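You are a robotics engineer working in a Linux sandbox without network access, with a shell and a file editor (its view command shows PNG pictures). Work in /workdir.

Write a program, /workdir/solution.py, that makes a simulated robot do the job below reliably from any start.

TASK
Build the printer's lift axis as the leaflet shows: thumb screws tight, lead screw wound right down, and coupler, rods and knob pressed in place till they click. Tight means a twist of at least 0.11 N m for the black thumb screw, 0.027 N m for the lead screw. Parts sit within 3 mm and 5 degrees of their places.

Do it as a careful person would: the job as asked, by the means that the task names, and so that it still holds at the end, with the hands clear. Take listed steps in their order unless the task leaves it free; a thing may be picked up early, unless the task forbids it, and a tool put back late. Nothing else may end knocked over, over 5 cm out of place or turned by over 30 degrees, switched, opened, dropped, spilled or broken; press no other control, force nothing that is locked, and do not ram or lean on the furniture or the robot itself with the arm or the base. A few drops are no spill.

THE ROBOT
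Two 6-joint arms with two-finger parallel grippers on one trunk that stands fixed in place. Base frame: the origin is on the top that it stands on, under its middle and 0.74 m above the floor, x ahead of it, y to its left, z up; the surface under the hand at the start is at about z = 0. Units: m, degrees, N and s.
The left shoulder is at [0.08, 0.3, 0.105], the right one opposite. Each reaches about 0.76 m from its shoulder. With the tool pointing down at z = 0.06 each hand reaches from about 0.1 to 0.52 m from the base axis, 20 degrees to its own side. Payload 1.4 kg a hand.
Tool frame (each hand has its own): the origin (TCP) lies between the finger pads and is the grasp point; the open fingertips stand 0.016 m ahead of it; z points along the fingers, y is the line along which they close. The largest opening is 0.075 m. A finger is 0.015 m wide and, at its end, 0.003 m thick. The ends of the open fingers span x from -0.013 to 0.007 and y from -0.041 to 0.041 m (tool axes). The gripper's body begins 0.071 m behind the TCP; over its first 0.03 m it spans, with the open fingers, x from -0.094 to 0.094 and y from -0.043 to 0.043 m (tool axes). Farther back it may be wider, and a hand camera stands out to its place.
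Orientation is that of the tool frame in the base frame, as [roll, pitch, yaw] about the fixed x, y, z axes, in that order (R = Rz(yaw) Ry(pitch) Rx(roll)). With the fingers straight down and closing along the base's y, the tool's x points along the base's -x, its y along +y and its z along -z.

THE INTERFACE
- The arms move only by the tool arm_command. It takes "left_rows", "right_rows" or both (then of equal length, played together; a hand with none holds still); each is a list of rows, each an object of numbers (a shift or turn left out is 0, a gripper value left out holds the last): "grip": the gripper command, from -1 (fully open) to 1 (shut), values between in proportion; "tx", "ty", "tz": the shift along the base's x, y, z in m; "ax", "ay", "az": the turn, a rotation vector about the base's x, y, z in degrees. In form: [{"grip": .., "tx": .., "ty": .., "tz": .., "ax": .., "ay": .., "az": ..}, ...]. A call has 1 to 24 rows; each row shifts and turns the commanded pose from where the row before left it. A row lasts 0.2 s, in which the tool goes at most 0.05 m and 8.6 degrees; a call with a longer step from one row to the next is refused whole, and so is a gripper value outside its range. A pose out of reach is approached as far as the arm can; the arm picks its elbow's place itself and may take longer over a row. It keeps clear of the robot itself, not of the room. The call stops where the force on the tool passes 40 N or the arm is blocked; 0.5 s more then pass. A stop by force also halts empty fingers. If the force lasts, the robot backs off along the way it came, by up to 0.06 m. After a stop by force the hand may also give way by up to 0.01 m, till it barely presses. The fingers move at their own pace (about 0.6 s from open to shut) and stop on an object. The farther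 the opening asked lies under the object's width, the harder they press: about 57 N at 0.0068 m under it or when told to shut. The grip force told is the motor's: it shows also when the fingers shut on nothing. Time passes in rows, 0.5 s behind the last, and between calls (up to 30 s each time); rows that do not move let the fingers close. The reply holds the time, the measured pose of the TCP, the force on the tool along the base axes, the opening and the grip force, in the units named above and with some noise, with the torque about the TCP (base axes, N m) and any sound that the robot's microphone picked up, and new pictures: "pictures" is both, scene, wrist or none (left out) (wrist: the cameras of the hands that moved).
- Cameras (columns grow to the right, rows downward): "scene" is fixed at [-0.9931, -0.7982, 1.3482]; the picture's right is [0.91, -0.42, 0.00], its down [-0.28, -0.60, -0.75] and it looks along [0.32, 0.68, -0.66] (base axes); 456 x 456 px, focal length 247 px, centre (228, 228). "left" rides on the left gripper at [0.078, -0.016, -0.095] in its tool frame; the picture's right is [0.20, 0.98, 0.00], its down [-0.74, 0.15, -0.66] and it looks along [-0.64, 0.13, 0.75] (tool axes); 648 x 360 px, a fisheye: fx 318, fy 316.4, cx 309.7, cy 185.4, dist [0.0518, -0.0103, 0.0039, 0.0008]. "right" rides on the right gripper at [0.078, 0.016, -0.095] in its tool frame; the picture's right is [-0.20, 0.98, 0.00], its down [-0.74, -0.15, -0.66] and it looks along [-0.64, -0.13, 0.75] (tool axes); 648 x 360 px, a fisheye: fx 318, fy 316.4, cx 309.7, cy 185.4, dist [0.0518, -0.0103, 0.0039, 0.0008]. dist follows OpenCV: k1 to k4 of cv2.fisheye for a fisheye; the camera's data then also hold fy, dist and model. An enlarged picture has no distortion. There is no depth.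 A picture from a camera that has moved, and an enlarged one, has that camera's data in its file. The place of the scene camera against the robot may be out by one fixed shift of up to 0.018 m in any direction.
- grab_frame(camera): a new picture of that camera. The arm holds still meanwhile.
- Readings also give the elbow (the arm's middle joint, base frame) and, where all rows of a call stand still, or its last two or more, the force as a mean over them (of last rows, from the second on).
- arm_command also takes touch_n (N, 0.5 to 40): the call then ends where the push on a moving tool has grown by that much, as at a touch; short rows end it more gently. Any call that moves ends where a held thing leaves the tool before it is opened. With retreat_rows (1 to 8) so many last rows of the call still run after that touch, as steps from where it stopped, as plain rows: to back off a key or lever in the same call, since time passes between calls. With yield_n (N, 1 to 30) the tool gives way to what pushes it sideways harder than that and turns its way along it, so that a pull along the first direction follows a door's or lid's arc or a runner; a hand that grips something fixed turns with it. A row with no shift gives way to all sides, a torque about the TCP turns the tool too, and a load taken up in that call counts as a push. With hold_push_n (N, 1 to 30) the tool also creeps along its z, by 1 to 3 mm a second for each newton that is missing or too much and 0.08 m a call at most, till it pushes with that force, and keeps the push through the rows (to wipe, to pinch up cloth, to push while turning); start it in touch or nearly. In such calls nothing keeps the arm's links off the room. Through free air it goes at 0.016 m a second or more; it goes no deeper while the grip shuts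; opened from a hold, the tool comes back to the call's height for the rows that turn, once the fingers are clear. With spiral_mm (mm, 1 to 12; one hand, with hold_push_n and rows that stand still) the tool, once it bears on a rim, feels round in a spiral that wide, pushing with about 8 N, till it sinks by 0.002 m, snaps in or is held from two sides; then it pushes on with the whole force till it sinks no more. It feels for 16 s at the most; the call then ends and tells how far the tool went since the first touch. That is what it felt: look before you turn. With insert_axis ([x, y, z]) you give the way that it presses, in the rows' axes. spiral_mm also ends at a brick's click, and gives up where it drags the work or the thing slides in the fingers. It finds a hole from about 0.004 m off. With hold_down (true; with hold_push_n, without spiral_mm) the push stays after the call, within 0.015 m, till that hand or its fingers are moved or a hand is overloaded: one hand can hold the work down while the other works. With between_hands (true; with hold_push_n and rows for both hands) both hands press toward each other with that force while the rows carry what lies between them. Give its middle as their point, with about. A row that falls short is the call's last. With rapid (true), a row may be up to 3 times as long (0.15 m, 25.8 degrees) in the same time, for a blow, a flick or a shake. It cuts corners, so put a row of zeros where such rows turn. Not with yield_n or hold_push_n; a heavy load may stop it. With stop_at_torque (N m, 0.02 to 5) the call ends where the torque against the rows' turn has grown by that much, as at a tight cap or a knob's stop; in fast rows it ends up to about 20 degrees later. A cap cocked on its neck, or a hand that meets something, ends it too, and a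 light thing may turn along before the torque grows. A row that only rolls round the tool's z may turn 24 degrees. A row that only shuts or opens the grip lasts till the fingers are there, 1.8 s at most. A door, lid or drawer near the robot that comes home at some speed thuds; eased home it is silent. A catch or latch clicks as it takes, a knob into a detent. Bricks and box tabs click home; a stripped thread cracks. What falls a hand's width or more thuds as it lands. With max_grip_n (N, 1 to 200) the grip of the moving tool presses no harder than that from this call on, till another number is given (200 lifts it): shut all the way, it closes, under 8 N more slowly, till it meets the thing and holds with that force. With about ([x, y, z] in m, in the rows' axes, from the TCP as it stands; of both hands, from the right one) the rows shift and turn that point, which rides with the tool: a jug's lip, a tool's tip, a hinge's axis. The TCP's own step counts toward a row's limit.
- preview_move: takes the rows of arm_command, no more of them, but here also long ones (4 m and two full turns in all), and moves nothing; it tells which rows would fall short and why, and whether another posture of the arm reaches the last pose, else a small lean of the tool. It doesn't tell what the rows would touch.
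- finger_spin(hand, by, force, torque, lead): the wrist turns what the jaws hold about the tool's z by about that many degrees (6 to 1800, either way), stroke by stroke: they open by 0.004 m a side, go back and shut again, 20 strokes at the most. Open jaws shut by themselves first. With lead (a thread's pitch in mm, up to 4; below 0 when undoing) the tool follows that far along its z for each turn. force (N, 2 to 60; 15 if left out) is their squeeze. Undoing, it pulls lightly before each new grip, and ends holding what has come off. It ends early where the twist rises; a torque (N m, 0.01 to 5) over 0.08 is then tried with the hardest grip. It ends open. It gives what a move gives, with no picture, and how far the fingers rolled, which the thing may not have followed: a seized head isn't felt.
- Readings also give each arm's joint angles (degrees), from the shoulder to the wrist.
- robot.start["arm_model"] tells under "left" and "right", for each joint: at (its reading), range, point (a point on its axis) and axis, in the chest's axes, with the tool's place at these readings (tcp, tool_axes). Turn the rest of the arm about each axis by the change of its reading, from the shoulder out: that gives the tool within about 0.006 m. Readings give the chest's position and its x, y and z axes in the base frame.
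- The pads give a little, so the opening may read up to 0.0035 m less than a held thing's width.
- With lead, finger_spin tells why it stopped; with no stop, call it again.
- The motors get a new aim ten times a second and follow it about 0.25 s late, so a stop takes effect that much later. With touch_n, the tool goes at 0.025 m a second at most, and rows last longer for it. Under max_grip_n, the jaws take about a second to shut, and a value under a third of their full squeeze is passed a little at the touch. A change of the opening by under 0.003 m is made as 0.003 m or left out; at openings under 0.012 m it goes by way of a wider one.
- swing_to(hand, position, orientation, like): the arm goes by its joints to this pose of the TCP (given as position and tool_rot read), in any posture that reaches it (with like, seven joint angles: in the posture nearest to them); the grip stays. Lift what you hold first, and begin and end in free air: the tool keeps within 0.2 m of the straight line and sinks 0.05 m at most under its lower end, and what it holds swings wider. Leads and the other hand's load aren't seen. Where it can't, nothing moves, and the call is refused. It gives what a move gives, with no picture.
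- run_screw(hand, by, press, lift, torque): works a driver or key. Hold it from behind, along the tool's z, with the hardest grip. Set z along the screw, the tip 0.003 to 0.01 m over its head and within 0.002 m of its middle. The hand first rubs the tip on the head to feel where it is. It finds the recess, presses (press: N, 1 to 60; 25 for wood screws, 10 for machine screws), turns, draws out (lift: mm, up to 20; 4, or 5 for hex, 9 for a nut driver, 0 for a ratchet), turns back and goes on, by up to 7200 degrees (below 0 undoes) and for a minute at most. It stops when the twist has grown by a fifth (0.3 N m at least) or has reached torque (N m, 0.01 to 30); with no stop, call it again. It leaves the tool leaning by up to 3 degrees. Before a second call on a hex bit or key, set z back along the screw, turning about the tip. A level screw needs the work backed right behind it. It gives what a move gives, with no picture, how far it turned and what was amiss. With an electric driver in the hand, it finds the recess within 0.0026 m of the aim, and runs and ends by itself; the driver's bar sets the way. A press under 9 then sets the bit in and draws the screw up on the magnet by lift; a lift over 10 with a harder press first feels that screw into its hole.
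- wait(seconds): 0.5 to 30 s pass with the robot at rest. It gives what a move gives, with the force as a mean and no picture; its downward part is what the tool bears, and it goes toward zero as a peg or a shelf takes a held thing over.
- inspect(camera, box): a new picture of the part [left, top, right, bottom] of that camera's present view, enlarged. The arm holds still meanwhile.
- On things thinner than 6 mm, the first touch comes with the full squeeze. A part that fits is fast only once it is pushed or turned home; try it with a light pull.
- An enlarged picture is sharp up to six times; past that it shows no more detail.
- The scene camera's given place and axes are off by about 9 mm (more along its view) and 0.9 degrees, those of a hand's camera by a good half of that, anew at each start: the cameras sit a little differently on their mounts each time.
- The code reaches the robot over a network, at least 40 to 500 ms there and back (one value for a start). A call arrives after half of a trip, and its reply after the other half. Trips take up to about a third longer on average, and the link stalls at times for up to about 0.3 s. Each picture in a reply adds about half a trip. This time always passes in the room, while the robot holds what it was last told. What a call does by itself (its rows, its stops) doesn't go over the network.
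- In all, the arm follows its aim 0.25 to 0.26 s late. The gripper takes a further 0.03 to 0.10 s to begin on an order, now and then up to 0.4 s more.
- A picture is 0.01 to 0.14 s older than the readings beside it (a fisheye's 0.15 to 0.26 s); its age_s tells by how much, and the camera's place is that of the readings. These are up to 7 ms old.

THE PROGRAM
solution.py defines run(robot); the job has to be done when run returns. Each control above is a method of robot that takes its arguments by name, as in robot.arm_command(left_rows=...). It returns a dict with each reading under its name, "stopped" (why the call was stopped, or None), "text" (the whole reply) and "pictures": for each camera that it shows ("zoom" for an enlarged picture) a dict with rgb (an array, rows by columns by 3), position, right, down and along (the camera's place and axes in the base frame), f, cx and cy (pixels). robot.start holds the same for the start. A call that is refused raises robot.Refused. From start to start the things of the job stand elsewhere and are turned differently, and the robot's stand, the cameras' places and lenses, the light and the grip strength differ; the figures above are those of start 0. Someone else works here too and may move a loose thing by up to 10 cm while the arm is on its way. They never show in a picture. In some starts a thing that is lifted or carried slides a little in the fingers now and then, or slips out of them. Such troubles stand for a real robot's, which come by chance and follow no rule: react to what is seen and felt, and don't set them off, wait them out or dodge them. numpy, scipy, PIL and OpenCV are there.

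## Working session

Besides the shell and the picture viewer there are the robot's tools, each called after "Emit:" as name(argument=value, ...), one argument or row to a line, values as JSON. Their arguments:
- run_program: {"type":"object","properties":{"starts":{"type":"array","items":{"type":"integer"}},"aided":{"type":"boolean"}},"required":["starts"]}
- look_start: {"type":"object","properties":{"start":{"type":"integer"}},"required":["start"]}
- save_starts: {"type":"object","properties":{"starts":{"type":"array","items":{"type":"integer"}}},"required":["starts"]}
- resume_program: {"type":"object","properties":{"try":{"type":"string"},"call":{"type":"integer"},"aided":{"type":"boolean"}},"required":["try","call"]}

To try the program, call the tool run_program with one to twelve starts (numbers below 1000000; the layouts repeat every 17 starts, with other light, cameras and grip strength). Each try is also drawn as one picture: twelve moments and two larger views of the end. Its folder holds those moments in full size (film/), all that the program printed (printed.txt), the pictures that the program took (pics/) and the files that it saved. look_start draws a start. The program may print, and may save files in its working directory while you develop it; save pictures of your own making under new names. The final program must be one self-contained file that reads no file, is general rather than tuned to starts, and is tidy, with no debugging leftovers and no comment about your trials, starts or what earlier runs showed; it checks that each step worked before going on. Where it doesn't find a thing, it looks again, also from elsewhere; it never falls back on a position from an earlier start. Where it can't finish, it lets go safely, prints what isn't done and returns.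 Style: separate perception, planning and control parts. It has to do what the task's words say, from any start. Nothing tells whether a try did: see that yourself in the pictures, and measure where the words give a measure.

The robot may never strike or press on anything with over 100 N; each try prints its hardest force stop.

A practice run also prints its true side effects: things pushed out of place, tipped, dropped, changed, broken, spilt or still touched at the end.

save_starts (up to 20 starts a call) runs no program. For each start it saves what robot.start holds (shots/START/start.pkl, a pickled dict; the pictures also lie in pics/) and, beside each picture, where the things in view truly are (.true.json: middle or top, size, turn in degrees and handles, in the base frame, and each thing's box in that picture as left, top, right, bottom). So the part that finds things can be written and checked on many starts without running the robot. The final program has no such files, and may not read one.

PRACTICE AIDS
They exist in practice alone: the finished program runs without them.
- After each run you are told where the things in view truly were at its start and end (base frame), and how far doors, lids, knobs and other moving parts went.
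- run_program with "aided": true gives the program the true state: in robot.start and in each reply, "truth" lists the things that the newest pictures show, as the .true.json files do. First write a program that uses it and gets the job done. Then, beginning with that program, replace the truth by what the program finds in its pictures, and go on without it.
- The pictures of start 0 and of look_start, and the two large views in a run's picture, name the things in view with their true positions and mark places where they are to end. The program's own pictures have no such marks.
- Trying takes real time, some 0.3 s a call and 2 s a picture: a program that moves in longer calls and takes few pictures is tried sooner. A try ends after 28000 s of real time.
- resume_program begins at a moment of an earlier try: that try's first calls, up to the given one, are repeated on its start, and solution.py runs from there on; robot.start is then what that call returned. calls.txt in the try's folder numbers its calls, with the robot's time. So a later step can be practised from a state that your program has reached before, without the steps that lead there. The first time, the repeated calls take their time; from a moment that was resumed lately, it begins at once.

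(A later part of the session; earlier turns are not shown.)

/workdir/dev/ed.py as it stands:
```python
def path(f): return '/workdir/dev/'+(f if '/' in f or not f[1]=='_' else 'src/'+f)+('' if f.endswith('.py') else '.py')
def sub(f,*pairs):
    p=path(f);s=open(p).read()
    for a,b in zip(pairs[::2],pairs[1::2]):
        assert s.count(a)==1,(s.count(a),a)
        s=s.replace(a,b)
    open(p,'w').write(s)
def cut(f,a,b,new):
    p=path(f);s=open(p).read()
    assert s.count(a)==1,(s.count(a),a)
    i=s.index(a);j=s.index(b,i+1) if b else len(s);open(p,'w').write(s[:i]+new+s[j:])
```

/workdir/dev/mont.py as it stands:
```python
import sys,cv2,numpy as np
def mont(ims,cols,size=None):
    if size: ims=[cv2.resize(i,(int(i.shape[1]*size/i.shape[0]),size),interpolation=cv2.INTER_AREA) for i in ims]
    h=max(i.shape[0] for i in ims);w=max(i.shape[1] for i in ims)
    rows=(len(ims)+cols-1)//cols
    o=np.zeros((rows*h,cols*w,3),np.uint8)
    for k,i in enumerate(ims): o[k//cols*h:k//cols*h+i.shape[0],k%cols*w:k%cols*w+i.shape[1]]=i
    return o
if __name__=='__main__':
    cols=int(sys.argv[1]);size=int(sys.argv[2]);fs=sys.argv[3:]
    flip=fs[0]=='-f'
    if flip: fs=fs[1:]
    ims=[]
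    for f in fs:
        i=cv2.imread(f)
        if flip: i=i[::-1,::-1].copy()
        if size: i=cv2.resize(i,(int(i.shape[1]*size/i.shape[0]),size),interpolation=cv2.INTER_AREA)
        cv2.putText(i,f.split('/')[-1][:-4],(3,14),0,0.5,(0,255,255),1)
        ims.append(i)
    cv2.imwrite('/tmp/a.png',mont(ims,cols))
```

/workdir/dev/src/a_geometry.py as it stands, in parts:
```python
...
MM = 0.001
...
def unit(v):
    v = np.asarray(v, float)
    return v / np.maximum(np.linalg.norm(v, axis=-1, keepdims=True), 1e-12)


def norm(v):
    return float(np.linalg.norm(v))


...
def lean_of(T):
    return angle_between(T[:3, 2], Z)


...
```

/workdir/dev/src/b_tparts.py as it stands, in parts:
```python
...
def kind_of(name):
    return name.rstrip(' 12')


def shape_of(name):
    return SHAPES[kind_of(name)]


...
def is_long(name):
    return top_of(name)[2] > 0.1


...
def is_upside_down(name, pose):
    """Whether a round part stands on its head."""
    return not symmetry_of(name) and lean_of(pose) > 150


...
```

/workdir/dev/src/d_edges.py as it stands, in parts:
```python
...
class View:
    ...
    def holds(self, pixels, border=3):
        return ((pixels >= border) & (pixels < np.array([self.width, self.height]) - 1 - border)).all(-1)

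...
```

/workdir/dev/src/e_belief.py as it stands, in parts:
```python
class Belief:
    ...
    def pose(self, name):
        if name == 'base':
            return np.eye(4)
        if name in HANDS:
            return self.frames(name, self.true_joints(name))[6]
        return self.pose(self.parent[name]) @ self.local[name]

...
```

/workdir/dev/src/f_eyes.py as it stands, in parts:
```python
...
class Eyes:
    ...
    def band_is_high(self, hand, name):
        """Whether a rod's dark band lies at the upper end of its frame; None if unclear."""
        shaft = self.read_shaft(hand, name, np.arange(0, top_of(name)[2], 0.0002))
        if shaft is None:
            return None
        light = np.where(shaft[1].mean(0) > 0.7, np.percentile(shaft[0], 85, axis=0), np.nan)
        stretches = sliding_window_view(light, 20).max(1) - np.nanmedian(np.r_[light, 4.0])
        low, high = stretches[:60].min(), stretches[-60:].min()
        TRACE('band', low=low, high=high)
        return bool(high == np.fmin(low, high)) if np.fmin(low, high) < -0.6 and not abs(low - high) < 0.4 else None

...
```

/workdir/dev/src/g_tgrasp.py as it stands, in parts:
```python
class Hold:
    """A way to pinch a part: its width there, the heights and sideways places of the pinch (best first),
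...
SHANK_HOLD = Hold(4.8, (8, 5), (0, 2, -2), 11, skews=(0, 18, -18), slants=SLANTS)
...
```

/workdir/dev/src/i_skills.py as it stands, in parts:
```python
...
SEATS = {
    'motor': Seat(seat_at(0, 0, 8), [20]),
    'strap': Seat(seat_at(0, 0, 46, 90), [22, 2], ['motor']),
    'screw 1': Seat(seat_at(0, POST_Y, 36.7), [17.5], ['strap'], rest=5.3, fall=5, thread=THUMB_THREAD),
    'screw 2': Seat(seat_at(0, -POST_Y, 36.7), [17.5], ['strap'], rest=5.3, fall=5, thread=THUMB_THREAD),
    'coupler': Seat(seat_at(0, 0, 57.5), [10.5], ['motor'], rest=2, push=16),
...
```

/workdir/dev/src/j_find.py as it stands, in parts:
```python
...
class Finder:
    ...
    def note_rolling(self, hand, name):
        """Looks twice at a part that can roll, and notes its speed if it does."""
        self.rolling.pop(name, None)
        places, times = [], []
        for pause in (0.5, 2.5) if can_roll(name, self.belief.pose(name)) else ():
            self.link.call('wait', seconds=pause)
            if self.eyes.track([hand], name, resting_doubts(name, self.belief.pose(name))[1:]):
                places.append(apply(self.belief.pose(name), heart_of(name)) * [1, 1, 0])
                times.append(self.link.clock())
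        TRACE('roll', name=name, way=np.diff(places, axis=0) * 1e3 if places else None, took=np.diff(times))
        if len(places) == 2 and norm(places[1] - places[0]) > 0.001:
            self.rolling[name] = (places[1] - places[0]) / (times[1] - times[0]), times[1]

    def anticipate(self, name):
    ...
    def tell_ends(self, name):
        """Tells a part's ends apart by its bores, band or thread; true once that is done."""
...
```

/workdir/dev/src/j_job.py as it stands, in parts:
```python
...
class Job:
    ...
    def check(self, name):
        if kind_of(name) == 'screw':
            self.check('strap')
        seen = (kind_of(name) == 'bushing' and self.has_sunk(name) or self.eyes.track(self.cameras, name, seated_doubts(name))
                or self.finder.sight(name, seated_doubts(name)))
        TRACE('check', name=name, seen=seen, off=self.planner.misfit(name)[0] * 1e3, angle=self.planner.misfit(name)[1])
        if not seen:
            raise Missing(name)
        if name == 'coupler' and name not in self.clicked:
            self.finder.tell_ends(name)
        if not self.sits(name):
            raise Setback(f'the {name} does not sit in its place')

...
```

```bash
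cd /workdir/dev/src && sed -n 1,45p b_tparts.py; cat g_tgrasp.py
```

```text
def bar(colour, z0, z1, holes=()):
    return Solid(octagon(116, 34, 8), z0, z1, colour, holes=holes, bevel=0.7)


POST_Y, ROD_X = 31.0, 42.0
RIPPLE, THREAD_END = 2 * MM, 94.5 * MM
SHAPES = {
    'foot': [Solid(octagon(150, 86, 6), 2, 8, 'dark', bevel=0.7),
             Solid(octagon(116, 54.2, 8), 8, 28, 'teal', bevel=0.7,
                   holes=[octagon(42.7, 42.7, 3.5), disc(10.1, ROD_X), disc(10.1, -ROD_X)]),
             *(Solid(disc(14, 0, y), 8, 45.4, 'teal', holes=[disc(5.6, 0, y)], bevel=0.7) for y in (POST_Y, -POST_Y))],
    'motor': [Solid(octagon(42, 42, 4), 0, 8.5, 'alloy'), Solid(octagon(41.8, 41.8, 6), 8.5, 29.6, 'dark'),
              Solid(octagon(42, 42, 4), 29.6, 38, 'alloy',
                    holes=[disc(3, x, y) for x in (-15.5, 15.5) for y in (-15.5, 15.5)]),
              Solid(disc(22.3), 38, 40, 'alloy'), Solid(disc(5), 40, 60, 'steel')],
    'strap': [Solid(octagon(78, 34, 7), 0, 8.2, 'orange', bevel=0.7,
                    holes=[disc(22.4), disc(5.2, POST_Y), disc(5.2, -POST_Y)])],
    'screw': [Solid(disc(4.8), 0, 16, 'steel'), Solid(disc(9.8), 16, 21, 'dark'), Solid(disc(16.4), 21, 32, 'dark')],
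    'coupler': [Solid(disc(19), 0, 25, 'blue', bevel=0.8, holes=[disc(8.8)], under=[disc(5.6)])],
    'rod': [Solid(disc(10), 0, 159, 'steel', bevel=0.1), Solid(disc(10.05), 159, 167.8, 'dark', bevel=0.1),
            Solid(disc(9.95), 167.8, 168.8, 'steel', bevel=0.1), Solid(disc(7.6), 168.8, 170, 'steel', bevel=0.1)],
    'sleeve': [Solid(disc(20), 0, 60, 'white', holes=[disc(11.8)], under=[disc(11.8)])],
    'carriage': [bar('orange', 0, 16, [disc(14.9, ROD_X), disc(14.9, -ROD_X)]),
                 Solid(disc(21.5), 16, 20.2, 'gold', holes=[disc(10.3)])],
    'bushing': [Solid(disc(14.8), 0, 15, 'gold'), Solid(disc(21), 15, 24, 'gold', holes=[disc(11.7)])],
    'lead screw': [Solid(disc(8), 0, 135, 'steel')],
    'top block': [bar('teal', 0, 18), Solid(disc(22), 18, 19, 'steel', holes=[disc(8.5)])],
    'knob': [Solid(disc(25.2), 0, 17, 'red', under=[disc(9)])],
    'stand': [Solid(octagon(220, 42, 4), 0, 4.5, 'slate'),
              Solid(octagon(196, 25, 4), 4.5, 25.5, 'slate',
                    holes=[disc(11.5, 84), disc(11.5, 42), disc(9.3), disc(5.4, -42), disc(5.4, -84)])],
}


def kind_of(name):
    return name.rstrip(' 12')


def shape_of(name):
    return SHAPES[kind_of(name)]


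def bounds(solids):


class Hold:
    """A way to pinch a part: its width there, the heights and sideways places of the pinch (best first),
    how much wider the fingers open to take it and the way they leave it by, in the tool's axes; all in mm.

    The pads may be skewed against the part's axis (by 90 degrees they pinch it endwise) and turned about it,
    and those on a round part that lies may slant against the level."""

    TILTS = np.array([0, 10, 20, 26, 32, 38, 44, 50, 55, 60, 70, 80, 90, 105, 120, 135, 142, 150, 165])

    def __init__(self, width, heights, places=(0,), spare=13, way_out=(0, 0, -45), skews=(0,), turns=(0,), slants=(0,)):
        self.width, self.heights, self.places = width * MM, np.array(heights) * MM, np.array(places) * MM
        self.spare, self.way_out, self.slants = spare * MM, np.array(way_out) * MM, slants
        options = list(itertools.product(enumerate(self.heights), self.places, skews, turns,
                                         np.union1d(self.TILTS, -self.TILTS), np.array([0, 2, 3.5, 5]) * MM))
        self.tools = np.array([shift(place, 0, height) @ turn(Z, turned) @ turn(X, skew_) @ turn(Y, -tilt) @ DOWN
                               @ shift(*-PINCH - depth * Z) for (_, height), place, skew_, turned, tilt, depth in options])
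        self.costs = np.array([0.25 * rank + 40 * abs(place) + abs(skew_ - skews[0]) / 60 + 300 * depth
                               for (rank, _), place, skew_, *_, depth in options])
        self.shallow = np.array([depth > 0 for *_, depth in options])

    def narrow(self):
        return Hold(self.width / MM, self.heights / MM, self.places / MM, 6, self.way_out / MM, slants=SLANTS)

    def backed(self, poses, share=1.0):
        return poses @ shift(*share * self.way_out)

    def grasps(self, name, pose=np.eye(4)):
        """Tool poses in a part's frame that come at it from above, and their costs; a fallen part may be pinched less deep."""
        steep = ((pose @ spins_of(name, pose))[:, 2, :3] @ self.tools[:, :3, 2].T).min(0) < -np.cos(np.radians(48))
        chosen = steep & (~self.shallow | (lean_of(pose) > 45))
        return self.tools[chosen], self.costs[chosen]


SIDEWAYS, SLANTS = (-30, 0, -10), (0, 14, -14, 26, -26)
HOLDS = {
    'foot': Hold(54, (21,), (36, -36, 42, -42)),
    'motor': Hold(42, (30, 32.5)),
    'strap': Hold(34, (8.6, 9.4, 10.4), (0, 18, -18)),
    'screw': Hold(17, (27,)),
    'coupler': Hold(19, (15, 18)),
    'rod': Hold(10, (108, 116, 100, 125, 135), way_out=SIDEWAYS),
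    'sleeve': Hold(20, (48, 54, 40, 30, 20, 12)),
    'carriage': Hold(34, (9.2, 10), (0, 22, -22, 40, -40)),
    'bushing': Hold(21, (20.5,)),
    'lead screw': Hold(8, (85, 95, 105, 75, 65), way_out=SIDEWAYS),
    'top block': Hold(34, (9.5, 11), (0, 22, -22)),
    'knob': Hold(26, (9.5, 11)),
}
SHANK_HOLD = Hold(4.8, (8, 5), (0, 2, -2), 11, skews=(0, 18, -18), slants=SLANTS)
SHAFT_HOLD = Hold(5, (53,), spare=15, turns=range(0, 90, 10))
WEIGHTS = {'foot': 2.0, 'motor': 2.7, 'rod': 1.0, 'carriage': 0.5, 'lead screw': 0.5, 'top block': 0.5}
SLIDES = [shift(*PINCH - 0.003 * Z) @ turn(Y, angle) @ shift(*-PINCH) for angle in (5, -5)]
SPARE_TO_LEAVE, HOVER = 0.008, 0.016
SIGHT_STEPS = np.array([12, 18, 25, 33, 42, 52, 64, 78, 94, 112, 135]) * MM
# The least gap to other things and the least degrees to a joint's limit: as a rule, and where nothing else serves.
MARGINS = ((0.0008, 1.5), (-0.001, 0.0), (-0.002, -1.5))


def hold_of(name):
    return HOLDS[kind_of(name)]


def holds_for(name, pose):
    """The usual hold of a part, then those for one that lies close to something."""
    length = bounds(shape_of(name))[1][2] / MM
    holds = [hold_of(name), hold_of(name).narrow()]
    if 75 < lean_of(pose) < 105 and length < 62:
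        holds.append(Hold(length, (length / 2,), spare=9, skews=(90,)))
    if is_long(name) and is_lying(pose):
        holds.append(Hold(hold_of(name).width / MM, length * np.array([0.5, 0.65, 0.35, 0.8, 0.2]), spare=8, slants=SLANTS))
    elif kind_of(name) == 'screw' and lean_of(pose) > 75:
        holds.append(SHANK_HOLD)
    elif is_upside_down(name, pose):
        holds.insert(0, Hold(2 * shape_of(name)[0].circle[2] / MM, (6, 4)))
    return holds + [SHAFT_HOLD] * (name == 'motor' and lean_of(pose) < 20)


def squared(grasp):
    """A skewed grasp as it is once the closing pads have turned the part square to them."""
    skew_, pinch = np.degrees(np.arcsin(np.clip(grasp[2, 1], -1, 1))), shift(*apply(grasp, PINCH))
    return pinch @ turn(np.cross(Z, grasp[:3, 1]), skew_) @ inverse(pinch) @ grasp if 1 < abs(skew_) < 45 else grasp


def spins_of(name, pose, slants=(0,)):
    """The turns about its axis under which a part at this pose looks the same and can be pinched level or at these slants."""
    count, firsts = symmetry_of(name) or 24, [0.0]
    if is_lying(pose):
        count, firsts = 2, firsts if symmetry_of(name) else heading(pose[2, :2]) + np.array(slants)
    return np.array([turn(Z, first + 360 * k / count) for first in firsts for k in range(count)])


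class Seat:
    """Where a part is to go and how it gets there; heights are in mm above that place.

    At each entry the part meets something narrow, at its rest it stops by its own weight, and it may
    be let go by as much as its fall above that. The guides are the parts that it is fitted to."""

    def __init__(self, pose, entries=(), guides=(), rest=0, fall=0, push=0, thread=None, parent='foot'):
        self.pose, self.parent, self.guides, self.push, self.thread = pose, parent, guides, push, thread
        self.entries, self.rest, self.fall = np.array(entries) * MM, rest * MM, fall * MM
        self.top = max(self.entries, default=0.0)

    def falls(self):
        return [fall for fall in np.array([0, 5, 10, 16, 24, 34, 46]) * MM if fall <= self.fall]


class Thread:
    """A thread's pitch in mm, how it is held and squeezed (N) for winding, and the twist (N m) that ends a stroke.

    The fingers follow the sinking screw over its last so many mm."""

    def __init__(self, pitch, hold, squeeze, twist=None, follow=0):
        self.pitch, self.hold, self.squeeze, self.twist, self.follow = pitch * MM, hold, squeeze, twist, follow * MM


class Move:
    """A planned way to take a part: by which hand, under which spin of the part, and where it will be left."""

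    def __init__(self, cost, hand, hold, grasp, spin, seat):
        self.cost, self.hand, self.hold, self.grasp, self.spin, self.seat = cost, hand, hold, grasp, spin, seat


def cheapest(moves):
    return min((move for move in moves if move and move.cost < np.inf), key=lambda move: move.cost, default=None)


def station_costs(full, bare, hold, poses, rises, push, least_gap, least_slack):
    """For tool poses at which a part is taken or left: how poor each is; inf where it can't be done.

    The open hand must be able to back off, the hand with the part to stand so much higher, and the
    motors to aim far enough for the push. With a rise of 0 the part is known to fit into the hand."""
    stops = [(full, hold.backed(poses, share)) for share in (0, 0.33, 1) if share or 0 not in rises]
    stops += [(bare, moved(poses, rise * Z)) for rise in rises]
    cost = (np.degrees(np.arccos(np.clip(-poses[:, 2, 2], -1, 1))) / 32) ** 2
    alive = np.flatnonzero(np.all([full.slack(full.belief.solve(full.hand, stop)) > least_slack for _, stop in stops], 0))
    if push and len(alive):
        q = full.belief.solve(full.hand, poses[alive])
        ahead = yielding(full.hand, q, push)
        cost[alive] += 0.4 * np.maximum(0, 2 - full.slack(q + ahead)) + (push / strongest_push(full.hand, q)) ** 2
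    for space, stop in stops:
        q, gap = space.postures(stop[alive], least_slack)
        good = gap >= least_gap
        alive, q, gap = alive[good], q[good], gap[good]
        cost[alive] += 0.6 * np.exp(-gap / 0.003) + 0.5 * np.exp(-space.slack(q) / 4)
        cost[alive] += 0.1 * (q[:, 4] / 40) ** 2 + space.ill_luck(q)
    result = np.full(len(poses), np.inf)
    result[alive] = cost[alive]
    return result


class Planner:
    """Chooses hands, grasps, viewpoints and spots on the table."""

    def __init__(self, link, belief):
        self.link, self.belief, self.clutter, self.margins = link, belief, list(UNSEEN), MARGINS[0]

    def boldly(self, plan, *arguments):
        """Makes a plan with ever smaller margins till there is one; None if there is none."""
        try:
            for self.margins in MARGINS:
                result = plan(*arguments)
                if result is not None:
                    break
            return result
        finally:
            self.margins = MARGINS[0]

    def blocks(self, without=None):
        return self.clutter + self.belief.blocks(without)

    def body(self, hand, postures=()):
        q = np.vstack([self.belief.true_joints(hand), *postures])
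        return body_balls(self.belief, hand, q, self.link.opening(hand))

    def space(self, hand, others_postures=(), opening=None):
        """The room as it is now, and with the other arm also at these postures."""
        held, cargo = self.belief.held_by(hand), None
        if held:
            cargo = part_balls(held)
            cargo[:, :3] = apply(self.belief.local[held], cargo[:, :3])
        return Space(self.belief, hand, self.blocks(held), opening or self.link.opening(hand), cargo,
                     self.body(OTHER[hand], others_postures))

    def stations(self, hand, name, pose, hold, grasps, rises, spare, push=0):
        """For each grasp: the cost of taking or leaving a part at a pose, and the best spin for it."""
        spins, blocks, opening = spins_of(name, pose, hold.slants), self.blocks(name), hold.width + spare
        full = Space(self.belief, hand, blocks + blocks_of(name, pose), opening)
        poses = (pose @ spins @ grasps[:, None]).reshape(-1, 4, 4)
        cost = station_costs(full, Space(self.belief, hand, blocks, opening), hold, poses, rises, push, *self.margins)
        cost = cost.reshape(-1, len(spins))
        return cost.min(1), spins[cost.argmin(1)]

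    def lift_for(self, name):
        """How far a part is raised to be free of what it stands in."""
        if self.belief.parent[name] == 'foot':
            return SEATS[name].top + HOVER - self.misfit(name)[0][2]
        return 0.032 if name in RACKED else 0.02

    def misfit(self, name):
        """How far a part on the foot lies from its seat, and by what angle it is turned from it."""
        T = inverse(SEATS[name].pose) @ self.belief.local[name]
        turned = wrap(yaw_of(T), 360 / symmetry_of(name)) if symmetry_of(name) else 0.0
        return apply(T, middle_of(name)) - middle_of(name), float(np.hypot(lean_of(T), turned))

    def taking(self, hand, name, pose, hold, grasps):
        return self.stations(hand, name, pose, hold, grasps, [self.lift_for(name)], hold.spare)

    def leaving(self, hand, name, seat, hold, grasps):
        """For each grasp: the cost of bringing a part to its seat, its spin there and the height it is let go at."""
        cost, spins = np.full(len(grasps), np.inf), np.tile(np.eye(4), (len(grasps), 1, 1))
        heights = np.zeros(len(grasps))
        for fall in seat.falls():
            open_ = np.flatnonzero(cost > 90 * fall + 1)
            if len(open_):
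                height = (0.0 if seat.push else seat.rest) + fall
                rises = np.linspace(0, seat.top + HOVER - height, 2 + int(seat.top / 0.04))
                pose = moved(self.belief.pose(seat.parent) @ seat.pose, height * Z)
                new, spin = self.stations(hand, name, pose, hold, grasps[open_], rises, SPARE_TO_LEAVE, seat.push / 2)
                better = new + 90 * fall < cost[open_]
                chosen = open_[better]
                cost[chosen], spins[chosen], heights[chosen] = new[better] + 90 * fall, spin[better], height
        return cost, spins, heights

    def delivery(self, hand, name, seat, hold):
        """For a held part: the cost of bringing it to a seat, its spin there and the height it is let go at; or None."""
        (cost,), (spin,), (height,) = self.leaving(hand, name, seat, hold, inverse(self.belief.local[name])[None])
        return (cost, spin, height) if cost < np.inf else None

    def respin(self, name, move):
        """The spin under which a move's grasp takes a part as it lies now, or None."""
        (cost,), (spin,) = self.taking(move.hand, name, self.belief.pose(name), move.hold, move.grasp[None])
        return spin if cost < np.inf else None

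    def jostling(self, name, before, after):
        """How deep a part that turns from one pose to another would swing into its neighbours."""
        balls = part_balls(name)
        then, now = gaps(np.array([apply(pose, balls[:, :3]) for pose in (before, after)]), balls[:, 3], self.blocks(name))
        return max(0.0, (np.minimum(then, 0.002) - now).max())

    def takes(self, name, pose, hold):
        """The ways to take a part from a pose: for each hand that can, the best grasps with their spins and costs."""
        (grasps, costs), found = hold.grasps(name, pose), []
        for hand in HANDS if len(grasps) else ():
            take, spins = self.taking(hand, name, pose, hold, grasps)
            for i in np.flatnonzero(np.isfinite(take) & (np.abs(grasps[:, 2, 1]) > 0.1)):
                take[i] += 1500 * self.jostling(name, pose, pose @ spins[i] @ grasps[i] @ inverse(squared(grasps[i])))
            best = np.argsort(costs + take)[:min(160, np.isfinite(take).sum())]
            if len(best):
                found.append((hand, hold, grasps[best], spins[best], (costs + take)[best]))
        return found

    def direct(self, name, takes, seat):
        """The best of some ways to take a part by which it comes to a seat in one hand, also if it slides a little; or None."""
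        moves = []
        for hand, hold, grasps, spins, costs in takes:
            held = np.array([squared(grasp) for grasp in grasps])
            total = costs + self.leaving(hand, name, seat, hold, held)[0]
            best = np.flatnonzero(total < total.min() + 1.2)
            for slide in SLIDES if seat.parent == 'foot' and len(best) > 1 else ():
                total[best] += 0.6 * np.isinf(self.leaving(hand, name, seat, hold, held[best] @ slide)[0])
            moves.append(Move(total.min(), hand, hold, grasps[total.argmin()], spins[total.argmin()], seat))
        return cheapest(moves)

    def pressing(self, name, seat):
        """The best way to pinch a part that rests on its seat, so as to push it home; or None."""
        hold, moves = hold_of(name), []
        grasps, costs = hold.grasps(name)
        for hand in HANDS:
            cost, spins = self.stations(hand, name, self.belief.pose(name), hold, grasps, [], SPARE_TO_LEAVE, 2 * seat.push)
            best = (cost + costs).argmin()
            moves.append(Move(cost[best] + costs[best], hand, hold, grasps[best], spins[best], seat))
        return cheapest(moves)

    def free_spots(self, name, reach):
        """A few spots on the table with so much room for a part, near it and in good reach."""
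        grid = np.array(list(itertools.product(np.arange(0.1, 0.46, 0.015), np.arange(-0.48, 0.48, 0.015), [0.008])))
        room = np.min([block.distance(grid) for block in self.blocks(name) + TRUNK], 0)
        spare = room - reach
        wishes = [self.belief.pose(name)[:2, 3], (0.28, 0.0), (0.38, 0.0), (0.32, 0.2), (0.32, -0.2), (0.2, 0.1), (0.2, -0.1)]
        cost = cdist(wishes, grid[:, :2]) + 4 * np.maximum(0, 0.035 - spare) + (spare < 0.008)
        return grid[np.unique(cost.argmin(1)), :2]

    def rests(self, name):
        """Steady poses for a part on free spots of the table; one that is upside down is left to tip onto its side."""
        rests = [rest for rest in resting_poses(name)
                 if lean_of(rest) < 120 and abs(rest[2, 1]) < 0.5 and heart_of(name)[2] * rest[2, 2] < 2 * hold_of(name).width]
        if name in BARS and lean_of(self.belief.pose(name)) > 70:
            rests.append(stood_on_end(name))
        if is_upside_down(name, self.belief.pose(name)):
            rests = [laid_down(name, turn(Y, 108))]
        return self.laid_out(name, rests, reach_of(name))

    def laid_out(self, name, rests, reach):
        return [on_table(*spot, yaw) @ rest for spot, rest in itertools.product(self.free_spots(name, reach), rests)
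                for yaw in yaws_of(name, rest, 45 if is_lying(rest) else 30)]

    def relay(self, name, takes):
        """The best move to a spot on the table from which a part can be brought on to its seat, or None."""
        moves = []
        for via in self.rests(name) if takes else ():
            first = self.direct(name, takes, Seat(via, parent='base'))
            if first and 0.5 * first.cost + 2 < min([np.inf] + [move.cost for move in moves]):
                onward = self.direct(name, self.takes(name, via, hold_of(name)), SEATS[name])
                first.cost = 0.5 * first.cost + 2 + (onward.cost if onward else 20 + lean_of(via) / 20)
                moves.append(first)
        return cheapest(moves)

    def holes_for(self, name):
        """A part's hole in the stand, as a list of seats."""
        if name not in RACKED or 'stand' not in self.belief.local:
            return []
        return [Seat(RACKED[name], [(top_of('stand')[2] - RACKED[name][2, 3]) / MM], fall=5, parent='stand')]

    def hole_under(self, name):
        """The seat in whose hole a held part already stands, or None."""
        for seat in (SEATS[name], *self.holes_for(name)):
            T = inverse(seat.pose) @ self.belief.relative(seat.parent, name)[0]
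            depth = seat.top - T[2, 3]
            if 0.003 < depth < seat.top - seat.rest + 0.006 and norm(T[:2, 3]) < 0.001 + 0.25 * depth and lean_of(T) < 8:
                return seat
        return None

    def refuge(self, hand, name, hold):
        """The best place to set a held part down: on the table, in its hole of the stand, or else on end; or None."""
        seats = [Seat(pose, parent='base', fall=16) for pose in self.rests(name)] + self.holes_for(name)
        upright = [stood_on_end(name)] if is_long(name) or name in BARS else []
        on_end = [Seat(pose, parent='base') for pose in self.laid_out(name, upright, 0.03)]
        ways = [(self.delivery(hand, name, seat, hold), seat) for seat in seats + on_end]
        options = [(way[0] + 6 * (seat in on_end), seat) for way, seat in ways if way]
        return min(options, key=lambda option: option[0], default=(0, None))[1]

    def strain(self, foot):
        """The cost of the hardest part to fit with the foot at a pose; round parts can be fitted from any side."""
        before, worst = self.belief.snapshot(), 0.0
        self.belief.local['foot'] = foot
        for name, seat in SEATS.items():
            if symmetry_of(name) and worst < np.inf:
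                grasps, costs = hold_of(name).grasps(name)
                totals = [costs + self.leaving(hand, name, seat, hold_of(name), grasps)[0] for hand in HANDS]
                worst = max(worst, np.min(totals))
            self.belief.put(name, 'foot', seat.pose, spread(1, 1))
        self.belief.go_back(before)
        return worst

    def foot_site(self):
        """A pose a little way off at which the foot serves better than where it stands, or None."""
        foot, balls = self.belief.pose('foot'), part_balls('foot')
        best = (min(self.strain(foot), 99) - 1.5, None)
        ways = [(0, 0)] + [0.03 * np.array([np.cos(a), np.sin(a)]) for a in np.radians(np.arange(0, 360, 60))]
        for way, angle in itertools.product(ways, (0, 22, -22)) if best[0] > 4 else ():
            site = moved(foot, np.r_[way, 0.0]) @ turn(Z, angle)
            if gaps(apply(site, balls[:, :3] * [1, 1, 0]) + 0.01 * Z, 0.0, self.blocks('foot') + TRUNK).min() > 0.0095:
                best = min(best, (self.strain(site) + 10 * norm(way) + abs(angle) / 100, site), key=lambda option: option[0])
        return best[1]

    def transfer(self, name):
        """The next move that brings a part toward its seat, or None. Clutter mapped right at the part may be the part itself."""
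        pose = self.belief.pose(name)
        for radius in (0.0, 0.016, 0.024, 0.034):
            if radius:
                self.clutter[0].carve(apply(pose, heart_of(name)), radius)
            for hold in holds_for(name, pose):
                takes = self.takes(name, pose, hold)
                move = self.direct(name, takes, SEATS[name]) if hold.width == hold_of(name).width else None
                if move is None or move.cost > 9:
                    move = cheapest([move, self.relay(name, takes)])
                if move:
                    return move
        return None

    def handier(self, name):
        """The next move for a part, which first changes names with its twin if that is easier to take."""
        move, twin = self.transfer(name), name.replace('1', '2')
        if twin != name and self.belief.parent[name] == self.belief.parent.get(twin) == 'base' and (not move or move.cost > 6):
            self.belief.swap(name, twin)
            other = self.transfer(name)
            if other and (not move or other.cost < move.cost - 1):
                return other
            self.belief.swap(name, twin)
        return move

    def removal(self, name):
        """A move that brings a part to the first free spot that serves well, or None."""
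        pose, moves = self.belief.pose(name), []
        for hold in holds_for(name, pose):
            takes = self.takes(name, pose, hold)
            for via in self.rests(name) if takes else ():
                moves.append(self.direct(name, takes, Seat(via, parent='base')))
                if moves[-1] and moves[-1].cost < min(costs.min() for *_, costs in takes) + 3.5:
                    break
            if any(moves):
                break
        return cheapest(moves)

    def neighbours(self, name, pose):
        """The loose parts that lie close to a part at some pose, the nearest first."""
        heart = apply(pose, heart_of(name))[None]
        loose = [other for other in SEATS if other != name and self.belief.parent.get(other) == 'base']
        away = {other: min(block.distance(heart)[0] for block in blocks_of(other, self.belief.pose(other))) for other in loose}
        return [other for other in sorted(loose, key=away.get) if away[other] < reach_of(name) + 0.02]

    def clearing(self, name):
        """A loose part that lies close to another and a move that sets it aside, or None."""
        moves = ((other, self.removal(other)) for other in self.neighbours(name, self.belief.pose(name)))
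        return next(((other, move) for other, move in moves if move), None)

    def lookouts(self, hand, target, distances, elevations, others_postures=(), berth=0.022, tried=(), along=None):
        """Postures from which a hand's camera sees a point, best along some line, and how poor each is."""
        space, mount = self.space(hand, others_postures), self.belief.local[camera_of(hand)]
        q, eye = np.zeros((0, 6)), np.zeros((0, 3))
        for rolls, asides in (((-22, 0, 22), (0,)), ((-50, 0, 50), (-32, 32))):
            poses = viewing_poses(mount, target, distances, elevations, rolls, asides)
            postures, gap = space.postures(poses, 3)
            q, eye = np.vstack([q, postures[gap > berth]]), np.vstack([eye, (poses[gap > berth] @ mount)[:, :3, 3]])
            sight = target + unit(eye - target)[:, None] * SIGHT_STEPS[:, None]
            cost = self.screening(target, sight)
            for place in tried:
                cost += 3 * np.exp(-(np.linalg.norm(unit(eye - target) - unit(place - target), axis=1) / 0.5) ** 2)
            if (cost < 1).sum() > 8:
                break
        hidden = (gaps(sight, 0.002, space.blocks) < 0).any(1)
        shaded = (cdist(sight[:, 3:].reshape(-1, 3), space.other[0]) < space.other[1] + 0.012).any(1).reshape(-1, 8).any(1)
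        cost += 2.0 * hidden + 3.0 * shaded + 2.5 * (SIDE[hand] * q[:, 0] < -100) + space.ill_luck(q)
        cost += 6 * np.linalg.norm(eye - target, axis=1)
        cost += np.linalg.norm((q - self.belief.true_joints(hand)) * JOINT_SWEEP, axis=1)
        if along is not None:
            cost += self.crowding(target, eye)
            aligned = np.abs(unit(eye - target) @ along)
            q, eye, cost = q[aligned > 0.33], eye[aligned > 0.33], (cost + 5 * (1 - aligned))[aligned > 0.33]
        return q, cost

    def screening(self, target, sight):
        """A cost for lines of sight to a spot that pass close to a loose part, other than the one at that spot."""
        points, room = np.vstack([target, *sight]), np.full(len(sight), 0.012)
        for name in SEATS:
            if self.belief.parent.get(name) == 'base':
                away = np.min([block.distance(points) for block in blocks_of(name, self.belief.pose(name))], 0)
                if away[0] > 0.002:
                    room = np.minimum(room, away[1:].reshape(sight.shape[:2]).min(1))
        return 2 * np.minimum(1.5, 1 - room / 0.012)

    def crowding(self, target, eyes):
        """A cost for places from which an upright long part at a spot is seen close beside another, before or behind it."""
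        across, cost = unit(np.cross(eyes - target, Z)), np.zeros(len(eyes))
        for name in filter(is_long, self.belief.parts()):
            way = (self.belief.pose(name)[:3, 3] - target) * [1, 1, 0]
            if self.belief.parent[name] not in HANDS and 0.02 < norm(way) < 0.1:
                cost += 2 * np.exp(-(across @ way / 0.02) ** 4)
        return cost

    def strokes(self, name, seat):
        """The hand, grasp and tool headings that wind a screw farthest in one stroke, and the heading to come by; or None."""
        hold, best = seat.thread.hold, (0.0, None)
        axis = frame(origin=(self.belief.pose(seat.parent) @ seat.pose)[:3, 3])
        grasps, costs = hold.grasps(name)
        angles = np.arange(0, -360, -10.0)
        poses = axis @ np.array([turn(Z, angle) for angle in angles]) @ grasps[:, None]
        raised = moved(poses, seat.thread.follow * Z)
        for hand in HANDS:
            space = Space(self.belief, hand, self.blocks(name), hold.width + hold.spare)
            q, gap = space.postures(poses, 4)
            free = (gap > 0.0012) & (space.postures(raised, 4)[1] > 0.0012)
            doors = np.all([space.postures(hold.backed(raised, share), 2)[1] > 0.0012 for share in (0.33, 0.67, 1)], 0)
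            onward = free & np.roll(free, -1, 1) & (np.abs(np.roll(q, -1, 1) - q).max(2) < 25)
            for grasp, cost, row, door, postures in zip(grasps, costs, onward, doors, q):
                lengths = [np.r_[np.roll(row, -first), False].argmin() for first in range(len(row))]
                first = int(np.argmax(lengths))
                steps = np.arange(lengths[first] + 1)
                ways_in = steps[np.roll(door, -first)[steps]]
                cost += 5 * space.ill_luck(np.roll(postures, -first, 0)[steps]).max()
                merit = lengths[first] / (1 + 0.1 * cost + (180 - lean_of(grasp)) / 100)
                if lengths[first] > 2 and len(ways_in) and merit > best[0]:
                    headings = angles[first] - 10 * steps
                    best = (merit, (hand, grasp, headings, headings[ways_in[len(ways_in) // 3]]))
        return best[1]
```

```bash
cd /workdir/dev && ls ../runs/081_start182/*.ck ../runs/081_start177/*.ck ../runs/081_start180/*.ck | sed 's/.*runs.081_//' | tr '\n' ' '; cat rs.sh; sed -n 95,175p src/b_tparts.py; grep -n "PINCH =" src/*.py
```

```text
start177/0000.ck start177/0092.ck start177/0129.ck start177/0131.ck start177/0159.ck start177/0200.ck start177/0282.ck start177/0333.ck start177/0445.ck start177/0579.ck start177/0618.ck start177/0663.ck start180/0000.ck start180/0102.ck start180/0137.ck start180/0139.ck start180/0168.ck start180/0204.ck start180/0239.ck start180/0378.ck start180/0491.ck start180/0632.ck start180/0668.ck start180/0744.ck start180/0864.ck start180/0970.ck start180/1011.ck start180/1054.ck start180/1099.ck start180/1137.ck start180/1338.ck start180/1427.ck start180/1540.ck start180/1619.ck start182/0000.ck start182/0089.ck start182/0125.ck start182/0127.ck start182/0222.ck start182/0256.ck start182/0354.ck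 start182/0556.ck start182/0671.ck start182/0796.ck start182/0829.ck start182/0936.ck start182/0972.ck start182/1048.ck start182/1091.ck start182/1152.ck start182/1187.ck start182/1235.ck start182/1268.ck start182/1300.ck start182/1399.ck start182/1454.ck #!/bin/bash
# rs.sh RUN CK [hook code] : writes a resume script
cat > /workdir/solution.py <<EOF
import sys; sys.path.insert(0,'/workdir/dev')
from exp import *
import lib
@guarded
def run(robot):
    x=restore(robot,'$1','$2');${3:-pass}
    x.run();TRACE.say('END',note(x))
EOF
BARS = ('carriage', 'top block')
SYMMETRY = {'foot': 2, 'motor': 4, 'strap': 2, 'carriage': 2, 'top block': 2, 'stand': 2}


def symmetry_of(name):
    """How many turns about its upright axis leave a part the same; 0 for a round one."""
    return SYMMETRY.get(kind_of(name), 0)


def roughness_of(name):
    """How far a part's outline strays from its model; knurled ones stray more."""
    return (0.4 if kind_of(name) in ('screw', 'knob') else 0.2) * MM


def top_of(name):
    return bounds(shape_of(name))[1] * Z


def is_long(name):
    return top_of(name)[2] > 0.1


def end_for_end(name):
    return shift(*top_of(name)) @ turn(Y, 180)


def main_solid(name):
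    return max(shape_of(name), key=lambda solid: np.prod(np.subtract(*bounds([solid])[::-1])))


def heart_of(name):
    return sum(bounds([main_solid(name)])) / 2


def reach_of(name):
    return float(np.linalg.norm(corners_of(shape_of(name)) - heart_of(name), axis=1).max())


def is_lying(pose):
    return 30 < lean_of(pose) < 150


def can_roll(name, pose):
    return is_lying(pose) and not symmetry_of(name)


def is_upside_down(name, pose):
    """Whether a round part stands on its head."""
    return not symmetry_of(name) and lean_of(pose) > 150


def yaws_of(name, rest, step_):
    """Turns about the vertical, so many degrees apart, that tell a part's poses in one way of resting apart."""
    if is_lying(rest):
        return np.arange(0, 360, step_)
    return np.arange(0, 360 / symmetry_of(name), step_) if symmetry_of(name) else np.zeros(1)


TUMBLES = {'motor': [(Y, 90)], 'strap': [(X, 90)], 'carriage': [(X, 90), (Y, 180)], 'top block': [(X, 90), (Y, 180)]}


def laid_down(name, T):
    """A part turned as T is, with its lowest corner on the table and its heart over the origin."""
    return moved(T, -np.r_[apply(T, heart_of(name))[:2], apply(T, corners_of(shape_of(name)))[:, 2].min()])


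def stood_on_end(name):
    return laid_down(name, turn(Y, 90 * (name in BARS)))


def resting_poses(name):
    """The ways a part can rest on the table, as frames from the spot under its heart; upright first."""
    if symmetry_of(name):
        return [np.eye(4)] + [laid_down(name, turn(*tumble)) for tumble in TUMBLES.get(name, ())]
    profile = np.array([(side * s.circle[2], z) for s in shape_of(name) for side in (-1, 1) for z in (s.z0, s.z1)])
    hull, poses = ConvexHull(profile), []
    for (out, up, offset), (a, b) in zip(hull.equations, hull.simplices):
        if out > -1e-6 and norm(profile[a] - profile[b]) > max(0.008, 0.3 * -offset, 0.1 * np.ptp(profile[:, 1])):
            T = shift(z=-offset) @ turn(Y, np.degrees(np.arctan2(out, -up)))
            poses.append(moved(T, -apply(T, heart_of(name)) * [1, 1, 0]))
    return [T for T in sorted(poses, key=lean_of) if lean_of(T) < 150 or kind_of(name) != 'sleeve']
src/c_robot.py:18:PINCH = np.array([-1.0, 0.0, 9.0]) * MM
```

```bash
cd /workdir/dev && grep -h " band " ../runs/0[5-8]*/log.txt | sed 's/.*band //' | awk '{printf "%s %s; ", substr($1,1,9), substr($2,1,10)}'; echo; cat > e1.py <<'E'
from ed import *
sub('j_find',"""        if len(places) == 2 and norm(places[1] - places[0]) > 0.001:
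            self.rolling[name] = (places[1] - places[0]) / (times[1] - times[0]), times[1]
""","""        if len(places) == 2:
            across = unit(np.cross(Z, self.belief.pose(name)[:3, 2]))
            rolled = (places[1] - places[0]) @ across
            if abs(rolled) > 0.001:
                self.rolling[name] = across * rolled / (times[1] - times[0]), times[1]
""")
sub('j_job',"""        if name == 'coupler' and name not in self.clicked:
            self.finder.tell_ends(name)
""","""        may_be_reversed = SEATS[name].push or name in self.finder.disturbed
        if (name == 'coupler' or is_long(name)) and may_be_reversed and name not in self.clicked:
            self.finder.tell_ends(name)
""")
sub('f_eyes',"""        return bool(high == np.fmin(low, high)) if""","""        if self.belief.parent[name] == 'foot' and high > -0.3:
            return False
        return bool(high == np.fmin(low, high)) if""")
sub('g_tgrasp',"""    elif kind_of(name) == 'screw' and lean_of(pose) > 75:
        holds.append(SHANK_HOLD)
    elif is_upside_down(name, pose):
        holds.insert(0, Hold(2 * shape_of(name)[0].circle[2] / MM, (6, 4)))
""","""    elif is_upside_down(name, pose):
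        holds.insert(0, Hold(2 * shape_of(name)[0].circle[2] / MM, (2.5, 4.5)))
    elif kind_of(name) == 'screw' and lean_of(pose) > 75:
        holds.append(SHANK_HOLD)
""")
E
python3 e1.py; grep -n "def restore" -A4 exp.py | head; sed -n 1,60p lib.py | cut -c1-220
```

```text
low=-0.04 high=nan; low=nan high=nan; low=nan high=nan; low=nan high=nan; low=nan high=nan; low=-0.05 high=-0.02; low=-0.16 high=nan; low=nan high=nan; low=-0.06 high=0.111; low=0.330 high=nan; low=nan high=-0.05; low=0.119 high=nan; low=-0.02 high=nan; low=-0.04 high=nan; low=nan high=nan; low=nan high=nan; low=-0.11 high=-0.06; low=-0.16 high=nan; low=0.043 high=nan; low=0.157 high=-0.18; low=0.316 high=nan; low=0.128 high=-0.25; low=0.166 high=nan; low=-0.16 high=nan; low=-0.01 high=nan; low=0.156 high=-0.19; low=0.325 high=nan; low=nan high=-0.05; low=0.119 high=nan; low=nan high=-0.02; low=0.122 high=-0.09; low=-0.21 high=nan; low=0.087 high=nan; low=0.060 high=0.013; low=0.057 high=-0.07; low=nan high=nan; low=-0.01 high=nan; low=0.203 high=0.080; low=nan high=nan; low=0.112 high=nan; low=0.119 high=nan; low=0.141 high=-0.26; low=-0.08 high=nan; low=nan high=nan; low=0.041 high=nan; low=0.069 high=0.067; low=nan high=nan; low=-0.05 high=nan; low=nan high=-0.05; low=0.061 high=nan; low=0.023 high=nan; low=0.138 high=-0.16; low=-0.20 high=nan; low=nan high=nan; low=0.138 high=-0.06; low=0.315 high=nan; low=nan high=-0.05; low=0.123 high=nan; low=0.063 high=0.140; low=nan high=-0.12; low=0.320 high=nan; low=0.140 high=-0.27; low=-0.12 high=nan; low=-0.13 high=nan; low=0.175 high=0.059; low=nan high=nan; low=-0.01 high=nan; low=0.015 high=0.128; low=-0.07 high=nan; low=0.033 high=nan; low=nan high=nan; low=nan high=nan; low=nan high=-0.16; low=-0.21 high=0.121; low=0.091 high=nan; low=0.065 high=0.059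; low=0.119 high=nan; low=0.136 high=-0.26; low=0.336 high=nan; low=-0.08 high=0.120; low=0.016 high=0.092; low=0.235 high=nan; low=nan high=-0.06; low=-0.12 high=nan; low=-0.06 high=nan; low=nan high=nan; low=-0.18 high=nan; low=0.030 high=0.141; low=0.124 high=-0.27; low=-0.12 high=nan; low=-0.15 high=0.179; low=0.125 high=-0.25; low=0.213 high=nan; low=0.092 high=0.109; low=-0.10 high=nan; low=0.171 high=-0.08; low=-0.14 high=0.127; low=nan high=-0.07; low=0.190 high=-0.05; low=0.035 high=-0.44; low=nan high=nan; low=0.279 high=nan; low=0.025 high=-0.04; low=0.023 high=nan; low=nan high=nan; low=0.083 high=-0.50; low=0.047 high=-0.66; low=0.230 high=-0.09; low=-0.21 high=nan; low=0.023 high=nan; low=0.620 high=0.000; low=0.029 high=nan; low=0.036 high=0.003; low=0.415 high=nan; low=0.134 high=-0.12; low=nan high=-0.03; low=-0.08 high=nan; low=0.151 high=-0.53; low=0.278 high=nan; low=-0.20 high=-0.03; low=0.017 high=nan; low=nan high=0.388; low=0.117 high=-0.48; low=0.364 high=nan; low=0.264 high=nan; low=0.358 high=nan; low=nan high=nan; low=-0.10 high=-0.03; low=0.009 high=nan; low=0.135 high=-0.55; low=0.012 high=-0.64; low=-0.40 high=0.084; low=nan high=0.181; low=-0.40 high=0.080; low=nan high=0.178; low=-0.11 high=nan; low=-0.01 high=nan; low=-0.33 high=0.126; low=-0.39 high=0.087; low=0.184 high=nan; low=0.167 high=nan; low=0.075 high=-0.00; low=-0.21 high=nan; low=-0.03 high=nan; low=-0.15 high=0.183; low=0.290 high=nan; low=nan high=nan; low=0.140 high=-0.13; low=-0.00 high=0.150; low=-0.66 high=0.053; low=0.137 high=nan; low=0.145 high=-0.26; low=0.164 high=nan; low=0.188 high=nan; low=0.127 high=nan; low=0.034 high=nan; low=nan high=nan; low=-0.32 high=0.113; low=nan high=0.111; low=-0.29 high=0.086; low=0.164 high=-0.07; low=nan high=nan; low=0.141 high=nan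; low=-0.03 high=-0.08; low=0.082 high=-0.54; low=-0.21 high=nan; low=-0.22 high=nan; low=nan high=nan; low=0.080 high=nan; low=0.107 high=-0.03; low=0.056 high=nan; low=0.022 high=0.026; low=0.090 high=-0.08; low=0.115 high=nan; low=-0.14 high=nan; low=0.090 high=-0.05; low=0.144 high=-0.15; low=0.076 high=nan; low=0.126 high=0.031; low=-0.19 high=nan; low=nan high=nan; low=0.030 high=-0.00; low=0.232 high=-0.04; low=nan high=-0.18; low=-0.11 high=-0.86; low=0.000 high=-0.38; low=nan high=nan; low=nan high=nan; low=-0.13 high=0.018; low=0.262 high=nan; low=0.086 high=nan; low=0.043 high=-0.55; low=nan high=nan; low=nan high=nan; low=-0.28 high=nan; low=nan high=nan; low=0.039 high=nan; low=0.125 high=-0.05; low=nan high=nan; low=-0.32 high=nan; low=nan high=nan; low=0.065 high=nan; low=-0.13 high=nan; low=-0.03 high=nan; low=-0.11 high=nan; low=-0.49 high=nan; low=-0.01 high=nan; low=nan high=nan; low=nan high=nan; low=nan high=nan; low=0.052 high=nan; low=0.038 high=0.300; low=-0.01 high=0.226; low=nan high=nan; low=-0.17 high=nan; low=-0.28 high=nan; low=nan high=nan; low=nan high=-0.16; low=0.013 high=-0.37; low=nan high=nan; low=nan high=nan; low=-0.00 high=nan; low=-0.28 high=nan; low=nan high=nan; low=nan high=nan; low=0.044 high=nan; low=-0.02 high=0.244; low=-0.01 high=0.225; low=nan high=nan; low=-0.17 high=nan; low=0.063 high=nan; low=-0.13 high=nan; low=-0.01 high=0.216; low=-0.00 high=nan; low=nan high=nan; low=-0.29 high=0.048; low=0.053 high=0.294; low=nan high=nan; low=-0.34 high=nan; low=0.113 high=nan; low=0.078 high=nan; low=-0.12 high=nan; low=0.039 high=nan; low=0.052 high=nan; low=-0.10 high=nan; low=-0.06 high=0.029; low=0.002 high=nan; low=-0.29 high=nan; low=0.087 high=nan; low=nan high=nan; low=-0.10 high=nan; low=-0.00 high=nan; low=-0.10 high=nan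; low=nan high=nan; low=0.047 high=0.298; low=nan high=nan; low=-0.32 high=nan; low=0.067 high=nan; low=0.079 high=nan; low=-0.09 high=nan; low=nan high=nan; low=nan high=nan; low=-0.24 high=nan; low=-0.24 high=0.082; low=0.066 high=nan; low=nan high=nan; low=-0.06 high=0.036; low=0.070 high=-0.07; low=-0.29 high=nan; low=0.052 high=nan; low=0.087 high=nan; low=0.005 high=-0.86; low=-1.17 high=nan; low=-0.06 high=nan; low=0.197 high=nan; low=0.207 high=-1.29; low=-1.04 high=nan; low=-0.00 high=-0.90; 
74:def restore(robot,run,name):
75-    TRACE.open();x,TRACE.calls=pickle.load(open(rundir(run)+'/'+name+'.ck','rb'));x.link.robot=robot;TRACE.note=note;TRACE.link=x.link;TRACE.truth=robot.start.get('truth',[])
76-    return patch(x)
77-def guarded(f):
78-    import traceback
import glob as _g, os as _o, pickle, time, json, sys, resource, traceback
for _f in sorted(_g.glob('/workdir/dev/src/*.py')):
    exec(compile(open(_f).read(), _f, 'exec'))
np.set_printoptions(precision=4, suppress=True, linewidth=200)
from mont import mont
def load(n): return pickle.load(open(_g.glob('/workdir/runs/%s*/log.pkl'%n)[0],'rb'))
def cam_pose(p): return frame(Rotation.from_matrix(np.array([p['right'],p['down'],p['along']]).T).as_matrix(),p['position'])
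def tool_pose(s,h): return frame(Rotation.from_euler('xyz',s[h+'_tool_rot'],degrees=True).as_matrix(),s[h+'_position'])
def tint0(rgb):
    t=tones_of(cv2.blur(rgb,(5,5)))[::4,::4].reshape(-1,3)
    m=(t[:,0]>0.05)&(t[:,0]<0.45)&(t[:,1]<-0.25)&(t[:,1]>-0.8)&(t[:,2]>3.8)
    return np.median(t[m,:2],0) if m.sum()>50 else np.array([0.22,-0.45])
def draw(img,view,outline,T,col=(0,255,0),k=1):
    for p in view.project(apply(T,outline.points)):
        if np.abs(p).max()<5000: cv2.circle(img,(int(round(((p[0]+.5)*k-.5)*8)),int(round(((p[1]+.5)*k-.5)*8))),8,col,-1,cv2.LINE_AA,3)
    return img
def show(ims,cols,size=None,flip=True,name='/tmp/a.png'):
    cv2.imwrite(name,mont([np.ascontiguousarray(i[::-1,::-1,::-1] if flip else i[...,::-1]) for i in ims],cols,size))
class Tracer:
    """dev only: text log + pickled fits"""
    def __init__(s): s.f=None; s.n=0; s.link=None; s.calls=0; s.keep=True; s.quiet=(); s.seen=[]; s.note=lambda j:''
    def open(s): s.f=open('log.txt','w'); _o.makedirs('fits',exist_ok=True)
    def say(s,*a):
        if s.f: print('[%d %.0f]'%(s.calls,s.link.clock() if s.link else 0),*a,file=s.f,flush=True)
    def __call__(s,what,**k):
        if not s.f or what in s.quiet: return
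        if what=='call':
            s.calls+=1;r=k['reply']
            s.last=r
            if 'truth' in r:
                s.truth=r['truth']
                if s.truth: s.seen.append(s.truth)
            extra=[l for l in r.get('text','').splitlines() if not l.startswith(('clock','left_','right_','chest','left joints','right joints','stops so far','stopped in')) and k['control'] not in('inspect','grab_frame')
            if extra or r.get('stopped'): s.say('  reply',k['control'],{a:b for a,b in k['arguments'].items() if 'rows' not in a},r.get('stopped'),extra)
        elif what=='settle':
            s.settles=getattr(s,'settles',[])+[k]
        elif what=='settled':
            if len(s.settles)>=5 and norm(s.settles[-1]['miss'])>1.0: s.say('SETTLE',[u['miss'].tolist() for u in s.settles],'dq',s.settles[-1]['dq'],'q',k['q'].round(),'F',k['F'])
            s.settles=[]
        elif what=='step':
            j=k['job'];s.link=j.link;s.say('STEP',k['title'],'cpu %.0f rss %d'%(time.process_time(),resource.getrusage(0).ru_maxrss/1e3),s.note(j))
            r=j.link.robot;j.link.robot=None;pickle.dump((j,s.calls),open('%04d.ck'%s.calls,'wb'));j.link.robot=r
        elif what=='mishap':
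            e=k['error'];s.say('MISHAP',type(e).__name__,e,[f.name for f in traceback.extract_tb(e.__traceback__)][1:] if isinstance(e,Setback) else traceback.format_exc())
        elif what=='survey': pickle.dump(dict(shots=k['shots'],b=s.link.belief.__dict__,truth=s.seen),open('log.pkl','wb'))
        elif what=='fit':
            f=k['fit'];d=to_twist(inverse(k['guess'])@f.pose)*[1e3,1e3,1e3,57.3,57.3,57.3]
            s.say('fit#%d'%s.n,k['hand'],k['name'],'sup %.2f n %d surprise %.1f'%(f.support,f.samples,k['surprise']),'' if k['good'] else 'BAD',d.round(1))
            if s.keep:
                v=k['view'];px=lambda T:v.project(apply(T,k['outline_at'](T).points))
                cv2.imwrite('fits/%d.jpg'%s.n,v.rgb[...,::-1],[cv2.IMWRITE_JPEG_QUALITY,97])
                pickle.dump(dict(name=k['name'],hand=k['hand'],guess=k['guess'],prior=k['prior'],pose=f.pose,info=f.information,sup=f.support,px=px(f.pose),px0=px(k['guess']),lens=(v.focal,v.centre,v.dist,v.table_tint),
                    around=[(n,inverse(s.link.belief.pose(camera_of(k['hand'])))@s.link.belief.pose(n)) for n in list(s.link.belief.local)+list(HANDS)],open={h:s.link.opening(h) for h in HANDS},cam=s.link.belief.pose(cam
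            s.n+=1
        else: s.say(what,*['%s=%s'%(a,np.round(b,4) if isinstance(b,(np.ndarray,float)) else b) for a,b in k.items()])
TRACE=Tracer()
def rundir(n): return sorted(_g.glob('/workdir/runs/%s*'%n))[0]
def getfit(run,i):
    d=rundir(run);f=pickle.load(open(f'{d}/fits/{i}.pkl','rb'));rgb=cv2.imread(f'{d}/fits/{i}.jpg')[...,::-1];fo,c,dist,tint=f['lens']
    f['view']=View(dict(rgb=rgb,f=fo[0],fy=fo[1],cx=c[0]+.5,cy=c[1]+.5,dist=dist,model='fisheye' if dist is not None else ''),tint);return f
```

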